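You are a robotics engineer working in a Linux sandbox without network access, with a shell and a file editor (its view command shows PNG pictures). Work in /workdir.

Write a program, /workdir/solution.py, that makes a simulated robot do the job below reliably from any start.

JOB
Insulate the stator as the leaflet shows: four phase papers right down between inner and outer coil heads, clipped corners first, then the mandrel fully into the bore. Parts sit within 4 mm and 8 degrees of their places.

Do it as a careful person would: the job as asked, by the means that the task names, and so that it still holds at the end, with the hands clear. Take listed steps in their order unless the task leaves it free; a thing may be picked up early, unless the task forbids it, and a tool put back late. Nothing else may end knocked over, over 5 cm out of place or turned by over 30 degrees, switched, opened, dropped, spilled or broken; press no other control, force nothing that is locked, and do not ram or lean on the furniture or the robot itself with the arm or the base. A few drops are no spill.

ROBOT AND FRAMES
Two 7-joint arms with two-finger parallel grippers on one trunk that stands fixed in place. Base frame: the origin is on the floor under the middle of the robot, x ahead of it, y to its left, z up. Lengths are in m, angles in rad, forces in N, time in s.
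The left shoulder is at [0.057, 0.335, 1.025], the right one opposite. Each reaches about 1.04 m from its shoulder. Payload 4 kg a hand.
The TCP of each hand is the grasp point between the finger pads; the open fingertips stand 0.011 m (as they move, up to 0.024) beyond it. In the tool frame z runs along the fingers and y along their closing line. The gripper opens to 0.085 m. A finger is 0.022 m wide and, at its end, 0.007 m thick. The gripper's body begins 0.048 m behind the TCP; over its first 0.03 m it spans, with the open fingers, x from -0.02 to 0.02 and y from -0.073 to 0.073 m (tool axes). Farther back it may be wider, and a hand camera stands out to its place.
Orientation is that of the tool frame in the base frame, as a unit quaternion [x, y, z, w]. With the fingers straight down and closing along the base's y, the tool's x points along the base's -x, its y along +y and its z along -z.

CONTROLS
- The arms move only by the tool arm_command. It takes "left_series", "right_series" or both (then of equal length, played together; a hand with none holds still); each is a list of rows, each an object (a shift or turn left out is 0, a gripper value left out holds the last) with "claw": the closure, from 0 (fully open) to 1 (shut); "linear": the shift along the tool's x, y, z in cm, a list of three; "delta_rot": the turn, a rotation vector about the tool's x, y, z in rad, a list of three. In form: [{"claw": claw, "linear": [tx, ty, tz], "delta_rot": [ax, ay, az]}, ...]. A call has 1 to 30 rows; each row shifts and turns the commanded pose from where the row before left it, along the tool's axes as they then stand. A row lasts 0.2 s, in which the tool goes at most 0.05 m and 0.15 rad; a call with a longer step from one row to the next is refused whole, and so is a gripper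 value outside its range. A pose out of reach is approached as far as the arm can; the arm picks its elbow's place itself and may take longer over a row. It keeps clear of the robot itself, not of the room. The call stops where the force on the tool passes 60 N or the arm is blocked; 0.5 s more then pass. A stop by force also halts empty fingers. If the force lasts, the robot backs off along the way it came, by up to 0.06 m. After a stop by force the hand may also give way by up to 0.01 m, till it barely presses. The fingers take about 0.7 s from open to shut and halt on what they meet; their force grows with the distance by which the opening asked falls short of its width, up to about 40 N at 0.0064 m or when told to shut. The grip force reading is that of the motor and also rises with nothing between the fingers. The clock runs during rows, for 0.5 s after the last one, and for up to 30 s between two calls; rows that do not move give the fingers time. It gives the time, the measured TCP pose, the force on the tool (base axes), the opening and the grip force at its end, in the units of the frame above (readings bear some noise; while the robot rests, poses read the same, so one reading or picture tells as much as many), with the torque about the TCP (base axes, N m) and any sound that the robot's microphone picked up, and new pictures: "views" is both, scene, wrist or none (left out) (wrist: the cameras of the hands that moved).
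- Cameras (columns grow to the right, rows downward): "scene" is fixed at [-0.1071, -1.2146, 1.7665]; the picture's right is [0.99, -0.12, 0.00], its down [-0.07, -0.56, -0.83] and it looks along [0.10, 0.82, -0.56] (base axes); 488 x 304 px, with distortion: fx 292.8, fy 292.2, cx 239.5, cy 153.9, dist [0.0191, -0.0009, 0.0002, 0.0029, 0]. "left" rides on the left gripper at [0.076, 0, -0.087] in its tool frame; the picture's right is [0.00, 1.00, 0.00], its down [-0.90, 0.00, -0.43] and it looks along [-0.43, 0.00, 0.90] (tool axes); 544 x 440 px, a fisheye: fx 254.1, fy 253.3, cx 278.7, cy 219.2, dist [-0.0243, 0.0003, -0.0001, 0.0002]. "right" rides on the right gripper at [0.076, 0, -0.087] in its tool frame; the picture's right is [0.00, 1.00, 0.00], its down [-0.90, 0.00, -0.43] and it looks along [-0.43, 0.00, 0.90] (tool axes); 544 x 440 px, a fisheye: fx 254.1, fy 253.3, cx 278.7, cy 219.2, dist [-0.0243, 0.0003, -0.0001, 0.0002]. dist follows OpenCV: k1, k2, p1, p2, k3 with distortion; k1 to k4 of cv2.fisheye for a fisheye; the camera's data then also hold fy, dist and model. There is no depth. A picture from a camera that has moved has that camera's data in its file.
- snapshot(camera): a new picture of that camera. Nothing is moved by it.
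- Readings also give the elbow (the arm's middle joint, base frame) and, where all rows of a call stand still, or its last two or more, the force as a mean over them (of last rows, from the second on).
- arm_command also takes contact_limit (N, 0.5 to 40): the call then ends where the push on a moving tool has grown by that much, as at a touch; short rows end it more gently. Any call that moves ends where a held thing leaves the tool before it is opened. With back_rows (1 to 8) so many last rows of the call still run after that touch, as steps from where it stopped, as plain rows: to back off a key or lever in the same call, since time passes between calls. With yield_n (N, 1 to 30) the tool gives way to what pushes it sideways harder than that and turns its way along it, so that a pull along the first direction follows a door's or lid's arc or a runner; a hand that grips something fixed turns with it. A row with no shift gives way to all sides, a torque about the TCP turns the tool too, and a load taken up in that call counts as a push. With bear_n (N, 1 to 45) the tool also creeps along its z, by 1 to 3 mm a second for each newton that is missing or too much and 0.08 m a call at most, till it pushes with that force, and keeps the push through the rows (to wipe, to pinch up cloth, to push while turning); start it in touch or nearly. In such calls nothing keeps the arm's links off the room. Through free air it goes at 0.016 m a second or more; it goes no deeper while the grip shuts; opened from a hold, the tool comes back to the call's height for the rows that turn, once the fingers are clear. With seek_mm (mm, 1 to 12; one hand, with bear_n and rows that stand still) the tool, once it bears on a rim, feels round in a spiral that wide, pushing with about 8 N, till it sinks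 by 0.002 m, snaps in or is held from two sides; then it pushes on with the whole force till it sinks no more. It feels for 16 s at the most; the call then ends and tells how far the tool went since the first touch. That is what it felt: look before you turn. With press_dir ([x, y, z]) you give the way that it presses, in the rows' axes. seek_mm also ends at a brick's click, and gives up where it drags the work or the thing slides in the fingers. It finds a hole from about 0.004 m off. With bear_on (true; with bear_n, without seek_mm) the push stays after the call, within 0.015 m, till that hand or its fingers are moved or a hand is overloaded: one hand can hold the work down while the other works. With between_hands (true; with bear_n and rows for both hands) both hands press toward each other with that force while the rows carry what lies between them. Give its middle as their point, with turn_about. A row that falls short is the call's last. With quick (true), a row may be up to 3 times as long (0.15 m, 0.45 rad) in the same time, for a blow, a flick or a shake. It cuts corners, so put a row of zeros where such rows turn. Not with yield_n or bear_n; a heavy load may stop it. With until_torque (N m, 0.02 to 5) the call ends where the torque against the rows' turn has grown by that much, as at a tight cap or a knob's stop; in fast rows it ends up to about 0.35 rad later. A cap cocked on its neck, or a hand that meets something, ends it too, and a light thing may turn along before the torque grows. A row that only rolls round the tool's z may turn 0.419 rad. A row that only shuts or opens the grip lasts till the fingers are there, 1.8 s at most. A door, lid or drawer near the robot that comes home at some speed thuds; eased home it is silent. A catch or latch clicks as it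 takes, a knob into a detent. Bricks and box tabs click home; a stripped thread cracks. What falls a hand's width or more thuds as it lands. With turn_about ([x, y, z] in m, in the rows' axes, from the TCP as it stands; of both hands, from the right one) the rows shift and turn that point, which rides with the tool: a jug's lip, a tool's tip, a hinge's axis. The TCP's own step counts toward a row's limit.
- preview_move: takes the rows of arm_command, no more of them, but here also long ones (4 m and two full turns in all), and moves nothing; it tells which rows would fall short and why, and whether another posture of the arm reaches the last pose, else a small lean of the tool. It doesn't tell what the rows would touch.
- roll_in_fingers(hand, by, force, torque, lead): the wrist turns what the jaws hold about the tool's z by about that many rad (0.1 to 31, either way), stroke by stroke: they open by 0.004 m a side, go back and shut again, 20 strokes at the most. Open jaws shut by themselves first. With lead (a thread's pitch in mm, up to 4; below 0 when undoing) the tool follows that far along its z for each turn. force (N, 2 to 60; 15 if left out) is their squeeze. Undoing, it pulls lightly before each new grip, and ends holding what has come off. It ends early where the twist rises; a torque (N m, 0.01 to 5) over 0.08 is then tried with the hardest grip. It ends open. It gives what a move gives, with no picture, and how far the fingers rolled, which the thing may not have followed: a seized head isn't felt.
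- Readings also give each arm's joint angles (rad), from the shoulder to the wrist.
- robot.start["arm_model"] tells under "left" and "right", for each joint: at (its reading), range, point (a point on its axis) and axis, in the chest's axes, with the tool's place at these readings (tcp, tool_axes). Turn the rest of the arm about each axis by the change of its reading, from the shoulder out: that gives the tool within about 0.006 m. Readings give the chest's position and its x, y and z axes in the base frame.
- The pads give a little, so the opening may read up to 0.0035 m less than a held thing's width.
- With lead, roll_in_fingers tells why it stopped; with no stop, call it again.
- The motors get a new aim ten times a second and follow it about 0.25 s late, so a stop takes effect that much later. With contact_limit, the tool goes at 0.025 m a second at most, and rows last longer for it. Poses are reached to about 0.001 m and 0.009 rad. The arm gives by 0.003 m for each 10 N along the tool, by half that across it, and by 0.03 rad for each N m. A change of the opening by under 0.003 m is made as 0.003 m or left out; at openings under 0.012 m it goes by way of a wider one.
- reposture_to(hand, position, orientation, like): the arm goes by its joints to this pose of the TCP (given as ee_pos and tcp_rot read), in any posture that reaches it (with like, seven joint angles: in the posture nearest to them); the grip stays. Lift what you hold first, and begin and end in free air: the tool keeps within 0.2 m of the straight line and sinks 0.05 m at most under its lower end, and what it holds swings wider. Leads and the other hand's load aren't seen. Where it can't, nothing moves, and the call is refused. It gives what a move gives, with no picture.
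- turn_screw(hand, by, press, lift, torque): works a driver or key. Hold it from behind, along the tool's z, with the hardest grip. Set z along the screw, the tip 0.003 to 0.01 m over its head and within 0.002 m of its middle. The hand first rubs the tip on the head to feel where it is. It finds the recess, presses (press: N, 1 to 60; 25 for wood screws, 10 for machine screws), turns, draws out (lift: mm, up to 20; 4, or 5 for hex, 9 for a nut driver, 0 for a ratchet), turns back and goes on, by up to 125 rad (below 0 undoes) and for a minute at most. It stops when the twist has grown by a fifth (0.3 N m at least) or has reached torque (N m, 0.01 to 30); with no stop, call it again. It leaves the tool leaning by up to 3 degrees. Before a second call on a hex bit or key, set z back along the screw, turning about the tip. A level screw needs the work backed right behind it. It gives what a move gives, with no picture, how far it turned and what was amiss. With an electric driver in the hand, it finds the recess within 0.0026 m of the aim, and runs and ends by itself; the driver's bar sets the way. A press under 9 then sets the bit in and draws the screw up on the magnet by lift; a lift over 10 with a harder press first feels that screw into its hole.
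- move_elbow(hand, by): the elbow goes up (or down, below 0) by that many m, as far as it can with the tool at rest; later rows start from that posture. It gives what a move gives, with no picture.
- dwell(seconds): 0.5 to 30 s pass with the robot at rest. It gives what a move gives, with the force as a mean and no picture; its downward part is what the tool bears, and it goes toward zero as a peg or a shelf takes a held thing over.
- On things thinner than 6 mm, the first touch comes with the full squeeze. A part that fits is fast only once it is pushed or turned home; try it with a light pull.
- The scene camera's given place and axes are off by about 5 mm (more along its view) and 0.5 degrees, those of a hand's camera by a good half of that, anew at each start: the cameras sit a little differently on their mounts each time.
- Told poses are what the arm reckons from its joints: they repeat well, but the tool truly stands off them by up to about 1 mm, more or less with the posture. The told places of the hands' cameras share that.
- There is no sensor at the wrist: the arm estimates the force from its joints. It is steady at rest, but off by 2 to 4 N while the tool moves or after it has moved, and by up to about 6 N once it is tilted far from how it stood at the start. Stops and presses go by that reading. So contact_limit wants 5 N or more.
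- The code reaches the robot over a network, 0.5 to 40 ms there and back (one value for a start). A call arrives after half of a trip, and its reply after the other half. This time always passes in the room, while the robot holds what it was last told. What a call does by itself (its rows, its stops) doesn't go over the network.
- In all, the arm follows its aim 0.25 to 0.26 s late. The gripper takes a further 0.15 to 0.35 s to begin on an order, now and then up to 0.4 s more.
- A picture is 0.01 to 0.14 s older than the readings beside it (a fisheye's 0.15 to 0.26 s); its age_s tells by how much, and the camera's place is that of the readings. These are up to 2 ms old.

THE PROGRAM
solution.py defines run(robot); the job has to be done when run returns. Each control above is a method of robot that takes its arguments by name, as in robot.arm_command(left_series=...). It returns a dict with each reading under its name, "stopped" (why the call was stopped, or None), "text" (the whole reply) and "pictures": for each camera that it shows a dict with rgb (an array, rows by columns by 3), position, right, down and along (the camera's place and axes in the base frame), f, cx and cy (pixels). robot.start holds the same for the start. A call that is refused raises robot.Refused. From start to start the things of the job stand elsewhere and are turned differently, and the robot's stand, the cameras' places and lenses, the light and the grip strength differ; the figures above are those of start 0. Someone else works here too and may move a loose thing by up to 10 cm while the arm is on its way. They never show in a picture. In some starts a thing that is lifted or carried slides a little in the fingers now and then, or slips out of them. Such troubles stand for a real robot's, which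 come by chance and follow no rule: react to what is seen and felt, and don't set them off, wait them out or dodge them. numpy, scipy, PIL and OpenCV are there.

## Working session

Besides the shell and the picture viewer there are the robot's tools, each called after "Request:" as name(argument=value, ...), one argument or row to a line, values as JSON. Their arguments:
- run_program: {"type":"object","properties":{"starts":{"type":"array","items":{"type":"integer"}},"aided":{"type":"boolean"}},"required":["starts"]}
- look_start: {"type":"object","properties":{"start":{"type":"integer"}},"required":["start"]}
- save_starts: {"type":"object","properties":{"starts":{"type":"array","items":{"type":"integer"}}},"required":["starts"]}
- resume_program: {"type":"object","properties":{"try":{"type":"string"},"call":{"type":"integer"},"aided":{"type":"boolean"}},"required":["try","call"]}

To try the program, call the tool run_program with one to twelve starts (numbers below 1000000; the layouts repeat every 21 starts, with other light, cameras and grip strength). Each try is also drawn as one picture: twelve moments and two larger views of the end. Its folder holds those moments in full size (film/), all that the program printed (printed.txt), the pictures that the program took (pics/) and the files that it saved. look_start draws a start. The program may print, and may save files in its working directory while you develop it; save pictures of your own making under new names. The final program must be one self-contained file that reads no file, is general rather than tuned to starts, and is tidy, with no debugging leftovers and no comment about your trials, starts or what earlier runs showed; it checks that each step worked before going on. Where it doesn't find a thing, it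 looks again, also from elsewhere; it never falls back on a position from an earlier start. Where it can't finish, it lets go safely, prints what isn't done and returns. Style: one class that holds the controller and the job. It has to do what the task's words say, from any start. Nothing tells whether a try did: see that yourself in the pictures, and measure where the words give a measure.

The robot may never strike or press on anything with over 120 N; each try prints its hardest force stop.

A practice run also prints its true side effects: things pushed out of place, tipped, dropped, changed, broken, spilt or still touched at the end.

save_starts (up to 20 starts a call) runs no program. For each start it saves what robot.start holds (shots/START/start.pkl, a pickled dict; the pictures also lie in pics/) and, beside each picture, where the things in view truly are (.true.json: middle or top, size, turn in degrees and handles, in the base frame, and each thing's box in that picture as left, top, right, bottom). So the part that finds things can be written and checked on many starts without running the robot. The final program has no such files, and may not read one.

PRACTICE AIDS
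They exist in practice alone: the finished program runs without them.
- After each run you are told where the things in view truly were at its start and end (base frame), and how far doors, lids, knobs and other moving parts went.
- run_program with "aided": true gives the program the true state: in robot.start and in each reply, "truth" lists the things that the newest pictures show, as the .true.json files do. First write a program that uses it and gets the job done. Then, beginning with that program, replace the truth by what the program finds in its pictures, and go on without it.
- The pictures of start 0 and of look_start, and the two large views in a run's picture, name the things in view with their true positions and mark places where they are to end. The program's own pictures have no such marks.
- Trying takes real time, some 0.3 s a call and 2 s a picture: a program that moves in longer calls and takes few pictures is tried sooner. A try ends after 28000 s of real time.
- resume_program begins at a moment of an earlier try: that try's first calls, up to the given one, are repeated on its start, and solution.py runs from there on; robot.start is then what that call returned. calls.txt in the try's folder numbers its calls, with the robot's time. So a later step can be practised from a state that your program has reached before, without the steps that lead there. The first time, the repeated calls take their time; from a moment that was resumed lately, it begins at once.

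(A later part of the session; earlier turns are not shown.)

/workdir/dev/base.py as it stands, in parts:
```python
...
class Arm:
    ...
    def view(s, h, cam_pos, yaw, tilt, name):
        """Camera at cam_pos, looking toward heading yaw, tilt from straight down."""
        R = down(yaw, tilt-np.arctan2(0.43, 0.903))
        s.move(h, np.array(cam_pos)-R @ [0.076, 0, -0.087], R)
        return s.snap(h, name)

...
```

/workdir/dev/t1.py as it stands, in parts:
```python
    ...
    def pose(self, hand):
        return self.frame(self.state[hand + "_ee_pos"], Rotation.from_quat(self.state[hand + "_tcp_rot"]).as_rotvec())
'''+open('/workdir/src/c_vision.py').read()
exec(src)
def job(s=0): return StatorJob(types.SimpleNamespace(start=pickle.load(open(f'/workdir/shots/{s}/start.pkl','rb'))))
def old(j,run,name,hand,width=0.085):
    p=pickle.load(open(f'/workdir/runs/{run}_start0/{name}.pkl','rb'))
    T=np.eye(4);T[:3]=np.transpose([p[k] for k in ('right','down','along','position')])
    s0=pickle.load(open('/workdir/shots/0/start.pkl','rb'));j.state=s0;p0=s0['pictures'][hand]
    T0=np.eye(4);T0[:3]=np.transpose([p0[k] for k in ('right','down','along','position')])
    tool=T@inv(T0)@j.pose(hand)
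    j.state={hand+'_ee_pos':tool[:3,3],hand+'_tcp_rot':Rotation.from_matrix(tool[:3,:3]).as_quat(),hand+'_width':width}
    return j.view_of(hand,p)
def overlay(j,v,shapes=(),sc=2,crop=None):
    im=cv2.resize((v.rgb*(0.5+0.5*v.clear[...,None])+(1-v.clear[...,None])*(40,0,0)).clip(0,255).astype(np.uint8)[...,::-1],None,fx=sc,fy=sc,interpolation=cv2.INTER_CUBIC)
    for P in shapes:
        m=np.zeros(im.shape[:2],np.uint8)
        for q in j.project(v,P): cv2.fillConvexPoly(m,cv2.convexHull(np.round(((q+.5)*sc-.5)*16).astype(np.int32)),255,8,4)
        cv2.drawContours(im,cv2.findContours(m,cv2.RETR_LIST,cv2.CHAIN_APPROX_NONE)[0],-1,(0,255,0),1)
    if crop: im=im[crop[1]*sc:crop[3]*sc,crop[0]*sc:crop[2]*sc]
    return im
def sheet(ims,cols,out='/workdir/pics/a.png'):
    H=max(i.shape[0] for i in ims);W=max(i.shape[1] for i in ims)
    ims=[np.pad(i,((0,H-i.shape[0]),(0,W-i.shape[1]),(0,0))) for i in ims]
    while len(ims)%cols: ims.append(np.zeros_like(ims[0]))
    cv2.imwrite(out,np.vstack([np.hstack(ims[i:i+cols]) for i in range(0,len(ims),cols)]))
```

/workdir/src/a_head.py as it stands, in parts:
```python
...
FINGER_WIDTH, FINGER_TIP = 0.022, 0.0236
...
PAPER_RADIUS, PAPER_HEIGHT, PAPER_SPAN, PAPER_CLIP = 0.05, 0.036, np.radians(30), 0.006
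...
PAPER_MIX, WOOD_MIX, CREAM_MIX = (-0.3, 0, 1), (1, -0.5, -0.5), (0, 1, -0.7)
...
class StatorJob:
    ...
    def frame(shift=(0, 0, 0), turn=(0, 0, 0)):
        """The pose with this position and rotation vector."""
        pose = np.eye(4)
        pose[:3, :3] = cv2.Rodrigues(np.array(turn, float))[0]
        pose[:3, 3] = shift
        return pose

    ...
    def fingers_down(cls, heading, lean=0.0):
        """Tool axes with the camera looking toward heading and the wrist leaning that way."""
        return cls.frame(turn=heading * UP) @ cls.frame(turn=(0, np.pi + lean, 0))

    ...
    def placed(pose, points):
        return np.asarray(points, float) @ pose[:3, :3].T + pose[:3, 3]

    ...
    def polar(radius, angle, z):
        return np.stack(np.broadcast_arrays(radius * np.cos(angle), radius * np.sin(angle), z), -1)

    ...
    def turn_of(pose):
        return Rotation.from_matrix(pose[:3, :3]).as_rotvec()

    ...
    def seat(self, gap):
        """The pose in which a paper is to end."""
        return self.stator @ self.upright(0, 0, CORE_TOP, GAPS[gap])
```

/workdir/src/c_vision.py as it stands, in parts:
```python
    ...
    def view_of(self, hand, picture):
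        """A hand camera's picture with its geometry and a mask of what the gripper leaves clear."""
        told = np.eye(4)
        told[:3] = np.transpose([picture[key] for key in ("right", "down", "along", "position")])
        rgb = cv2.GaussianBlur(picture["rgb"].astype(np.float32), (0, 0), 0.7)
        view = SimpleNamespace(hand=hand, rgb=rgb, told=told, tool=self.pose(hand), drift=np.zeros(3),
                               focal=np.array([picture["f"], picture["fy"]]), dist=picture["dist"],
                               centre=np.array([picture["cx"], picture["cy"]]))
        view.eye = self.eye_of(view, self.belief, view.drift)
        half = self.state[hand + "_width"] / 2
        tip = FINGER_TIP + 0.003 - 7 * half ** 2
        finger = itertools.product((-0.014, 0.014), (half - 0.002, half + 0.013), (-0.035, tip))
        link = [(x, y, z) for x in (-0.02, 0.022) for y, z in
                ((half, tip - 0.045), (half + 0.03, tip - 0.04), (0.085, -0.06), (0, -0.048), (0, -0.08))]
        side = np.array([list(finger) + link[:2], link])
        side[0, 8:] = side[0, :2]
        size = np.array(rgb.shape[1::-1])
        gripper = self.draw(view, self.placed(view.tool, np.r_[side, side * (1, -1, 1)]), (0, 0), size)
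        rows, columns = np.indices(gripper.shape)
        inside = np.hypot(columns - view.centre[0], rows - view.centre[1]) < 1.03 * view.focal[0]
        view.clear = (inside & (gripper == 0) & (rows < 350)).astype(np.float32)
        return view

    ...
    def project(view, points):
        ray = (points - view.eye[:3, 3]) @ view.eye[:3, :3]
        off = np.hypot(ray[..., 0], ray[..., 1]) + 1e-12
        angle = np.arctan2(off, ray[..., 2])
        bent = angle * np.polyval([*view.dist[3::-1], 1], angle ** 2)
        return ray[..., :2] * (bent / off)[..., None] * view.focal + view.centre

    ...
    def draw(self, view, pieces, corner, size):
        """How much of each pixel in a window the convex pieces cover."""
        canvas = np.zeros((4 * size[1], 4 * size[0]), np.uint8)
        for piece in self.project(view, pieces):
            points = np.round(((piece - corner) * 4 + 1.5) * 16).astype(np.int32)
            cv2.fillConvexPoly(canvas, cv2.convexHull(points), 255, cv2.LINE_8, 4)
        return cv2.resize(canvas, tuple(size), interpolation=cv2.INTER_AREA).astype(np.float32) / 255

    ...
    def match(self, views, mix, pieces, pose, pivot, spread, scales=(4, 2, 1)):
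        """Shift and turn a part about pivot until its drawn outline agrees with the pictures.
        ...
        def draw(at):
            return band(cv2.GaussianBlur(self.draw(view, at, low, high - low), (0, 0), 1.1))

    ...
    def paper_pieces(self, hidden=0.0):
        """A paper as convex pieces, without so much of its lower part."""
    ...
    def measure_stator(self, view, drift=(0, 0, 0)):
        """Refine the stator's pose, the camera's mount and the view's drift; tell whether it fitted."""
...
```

View /workdir/pics/a.png

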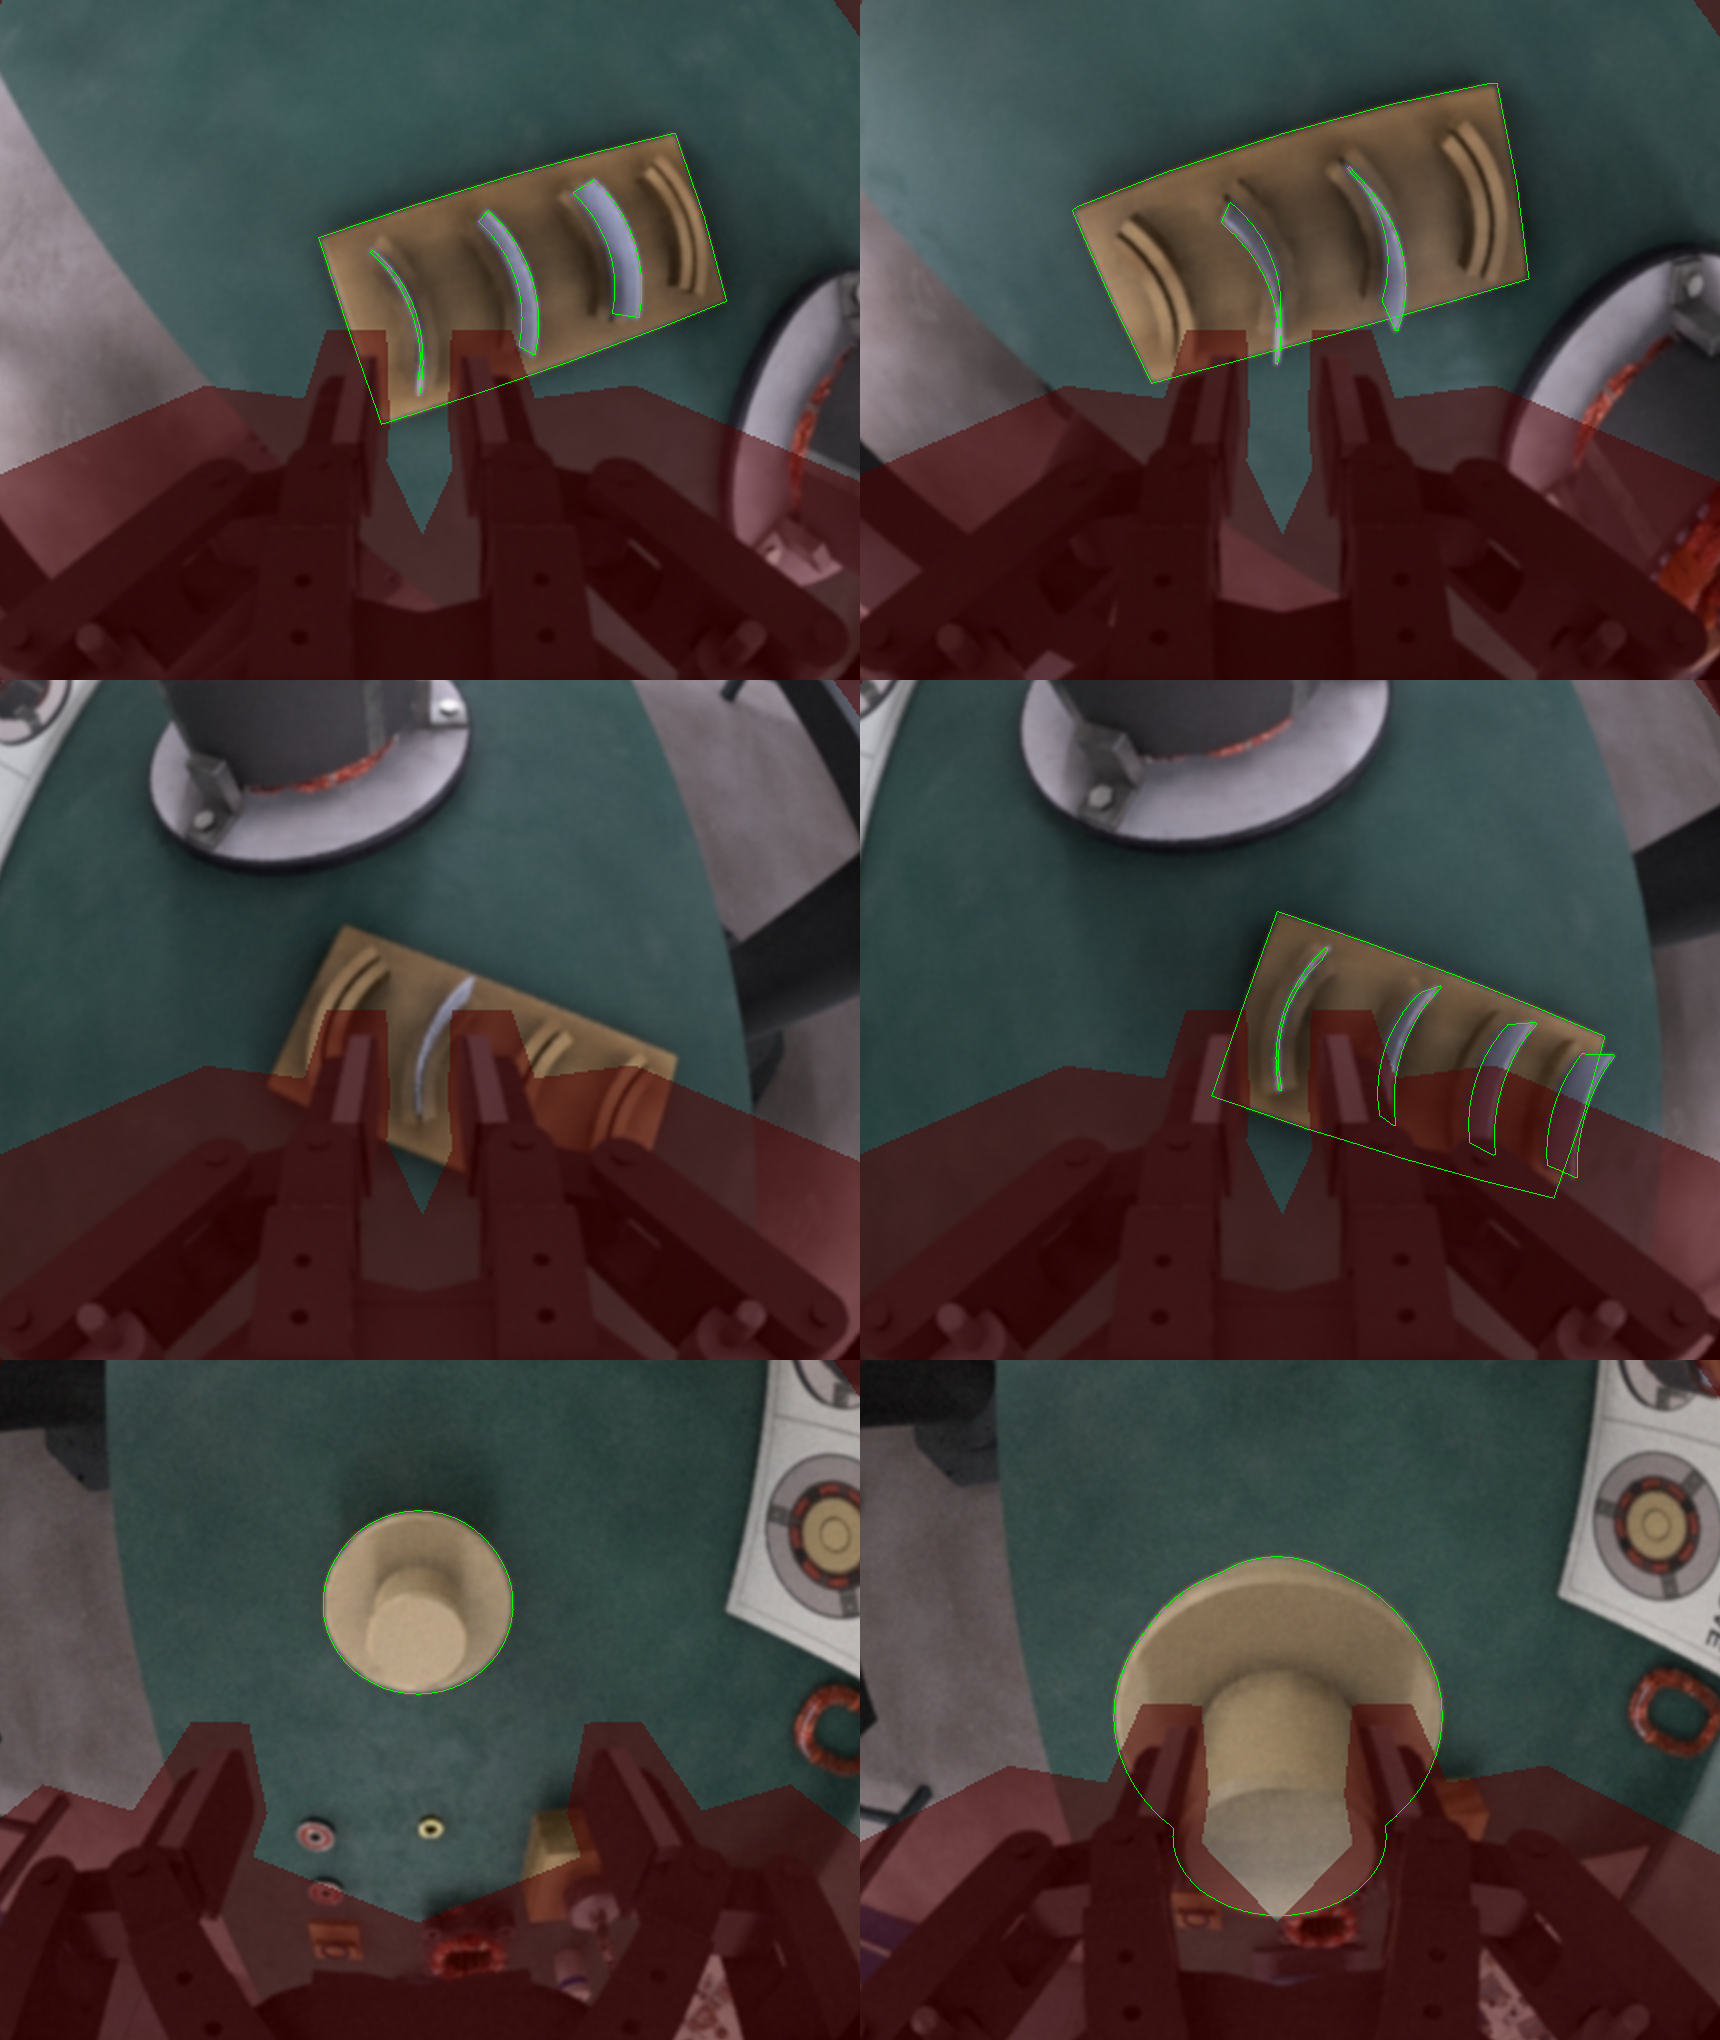

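```bash
cd /workdir && python3 - <<'E'
s=open('src/c_vision.py').read()
a=s.index('        half = self.state[hand + "_width"] / 2'); b=s.index('        rows, columns = np.indices')
s=s[:a]+'''        half = self.state[hand + "_width"] / 2
        tip = FINGER_TIP + 0.002 - 7 * half ** 2
        finger = itertools.product((half - 0.002, half + 0.011), (-0.045, tip))
        link = (half + 0.01, -0.055), (half + 0.034, tip - 0.047), (0.08, -0.065), (0.02, -0.08)
        body = itertools.product((0, 0.05), (-0.05, -0.08))
        side = np.array([[(x, y, z) for y, z in outline for x in (-0.014, 0.014)]
                         for outline in (finger, link, body)])
        gripper = self.draw(view, self.placed(view.tool, np.r_[side, side * (1, -1, 1)]), (0, 0),
                            rgb.shape[1::-1])
'''+s[b:]
s=s.replace("(rows < 350)","(rows < 360)")
open('src/c_vision.py','w').write(s)
E
cat > dev/t3.py <<'E'
exec(open('/workdir/dev/t1.py').read())
j=job(); j.belief[:3]=0.669,-0.02,0
for run,n,h,w in [('006','h0','left',0.0016),('009','c3','left',0.0016),('009','c0','left',0.0016),('009','d0','left',0.0128),('009','c1','left',0.0016),('009','c2','left',0.0016),('009','d1','left',0.0128),('009','d2','left',0.0128)]:
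    j.measure_stator(old(j,run,n,h,w))
def paper_grip(self, side, lean, along=PAPER_SPAN, D=0.0125):
    before = min(FINGER_WIDTH*np.cos(lean), D/np.tan(lean+1e-9))
    after = min(D*np.tan(lean), (PAPER_SPAN-along)*PAPER_RADIUS)
    angle = side*(along + (after-before)/2/PAPER_RADIUS)
    heading = angle + side*np.pi/2
    corner = self.polar(PAPER_RADIUS - (before+after)**2/(16*PAPER_RADIUS), angle, PAPER_HEIGHT - D) + self.polar((before-after)/2, heading, 0)
    return self.frame(corner) @ self.fingers_down(heading, lean) @ self.frame((0.011, 0, -0.0236))
ims=[]
for k,side,beta,tr in ((3,1,30,(0.713,-0.019,0.89,0,1)),(0,-1,22,(0.667,-0.067,0.89,-89,1)),(1,-1,0,(0.618,-0.024,0.888,-177,3)),(2,1,42,(0.665,0.025,0.889,88,2))):
  for n in 'bc':
    v=old(j,'009',n+str(k),'left',0.0016)
    if n=='c': j.measure_stator(v)
    G=paper_grip(j,side,np.radians(beta)); tool=j.frame(v.drift)@v.tool
    P=tool@inv(G); piv=tool@j.frame((0,0,0.017))
    m=j.match([v],PAPER_MIX,j.paper_pieces(),P,piv,(0.004,0.0007,0.003,0.012,0.06,0.025))
    d=inv(piv)@m.pose@inv(P)@piv
    print(n,k,j.placed(m.pose,[0.0467,0,0.018]),np.degrees(np.arctan2(m.pose[1,0],m.pose[0,0])).round(1),np.degrees(np.arccos(m.pose[2,2])).round(1),tr,round(m.contrast),round(m.likeness,2),(d[:3,3]*1000).round(1),np.degrees(j.turn_of(d)).round(1))
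    ims.append(overlay(j,v,[j.placed(m.pose,j.paper_pieces())],4,(220,150,330,260)))
for k,gap,tr in ((0,'right',(0.668,-0.067,-90)),(1,'near',(0.622,-0.025,-175)),(1,'right',(0.668,-0.067,-90)),(2,'left',(0.669,0.027,93)),(3,'far',None)):
    v=old(j,'009','d'+str(k),'left',0.0128); j.measure_stator(v)
    P=j.seat(gap); m=j.match([v],PAPER_MIX,j.paper_pieces(0.017),P,P,(0.0007,0.0007,0,0,0,0.1))
    print(gap,j.placed(m.pose,[0.0467,0,0.018]),np.degrees(np.arctan2(m.pose[1,0],m.pose[0,0])).round(1),tr,round(m.contrast),round(m.likeness,2))
    c=j.project(v,j.placed(P,[0.0467,0,0.03])).astype(int)
    ims.append(overlay(j,v,[j.placed(m.pose,j.paper_pieces(0.017))],4,(c[0]-55,c[1]-55,c[0]+55,c[1]+55)))
ims.append(cv2.resize(overlay(j,v,[],1),(440,356)));ims.append(cv2.resize(overlay(j,old(j,'009','m0','right'),[],1),(440,356)));ims.append(cv2.resize(overlay(j,old(j,'009','m1','right',.042),[],1),(440,356)))
sheet(ims,4)
E
python3 dev/t3.py
```

```text
b 3 [0.638  0.1583 0.9117] -24.6 0.3 (0.713, -0.019, 0.89, 0, 1) 119 0.99 [-0.2 -0.3 -1.2] [-0.6  0.3  0.4]
c 3 [ 0.7139 -0.0194  0.8884] -1.3 1.4 (0.713, -0.019, 0.89, 0, 1) 142 0.98 [-0.4  0.1  1.9] [ 0.1 -0.8  1.5]
b 0 [0.5293 0.2084 0.9132] -23.5 1.8 (0.667, -0.067, 0.89, -89, 1) 70 0.96 [ 0.1 -0.2 -1.1] [ 0.2  2.  -0.5]
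c 0 [ 0.6679 -0.0661  0.8912] -88.8 1.4 (0.667, -0.067, 0.89, -89, 1) 122 0.98 [ 0.2 -0.1 -0. ] [-0.4  1.7 -1.4]
b 1 [0.5661 0.1915 0.9118] -23.5 0.7 (0.618, -0.024, 0.888, -177, 3) 54 0.92 [0.2 0.1 0.1] [ 0.1  1.  -0.7]
c 1 [ 0.6187 -0.0246  0.8925] -177.2 3.1 (0.618, -0.024, 0.888, -177, 3) 138 0.96 [ 5.8 -0.3 -2.4] [-0.2 -2.9 -3.1]
b 2 [0.6001 0.1751 0.912 ] -25.4 0.7 (0.665, 0.025, 0.889, 88, 2) 100 0.99 [-1.7  0.2 -1.6] [-0.6  0.7  1.5]
c 2 [0.6658 0.0261 0.8907] 87.6 1.2 (0.665, 0.025, 0.889, 88, 2) 130 0.98 [-1.3 -0.3 -1. ] [-1.  -0.4  2.4]
right [ 0.6687 -0.0658  0.864 ] -90.0 (0.668, -0.067, -90) 141 0.96
near [ 0.6235 -0.0239  0.864 ] -173.7 (0.622, -0.025, -175) 97 0.84
right [ 0.6694 -0.0657  0.864 ] -90.7 (0.668, -0.067, -90) 112 0.91
left [0.6698 0.0284 0.864 ] 92.5 (0.669, 0.027, 93) 106 0.91
far [ 0.7192 -0.0211  0.864 ] -1.8 None 14 0.42
```

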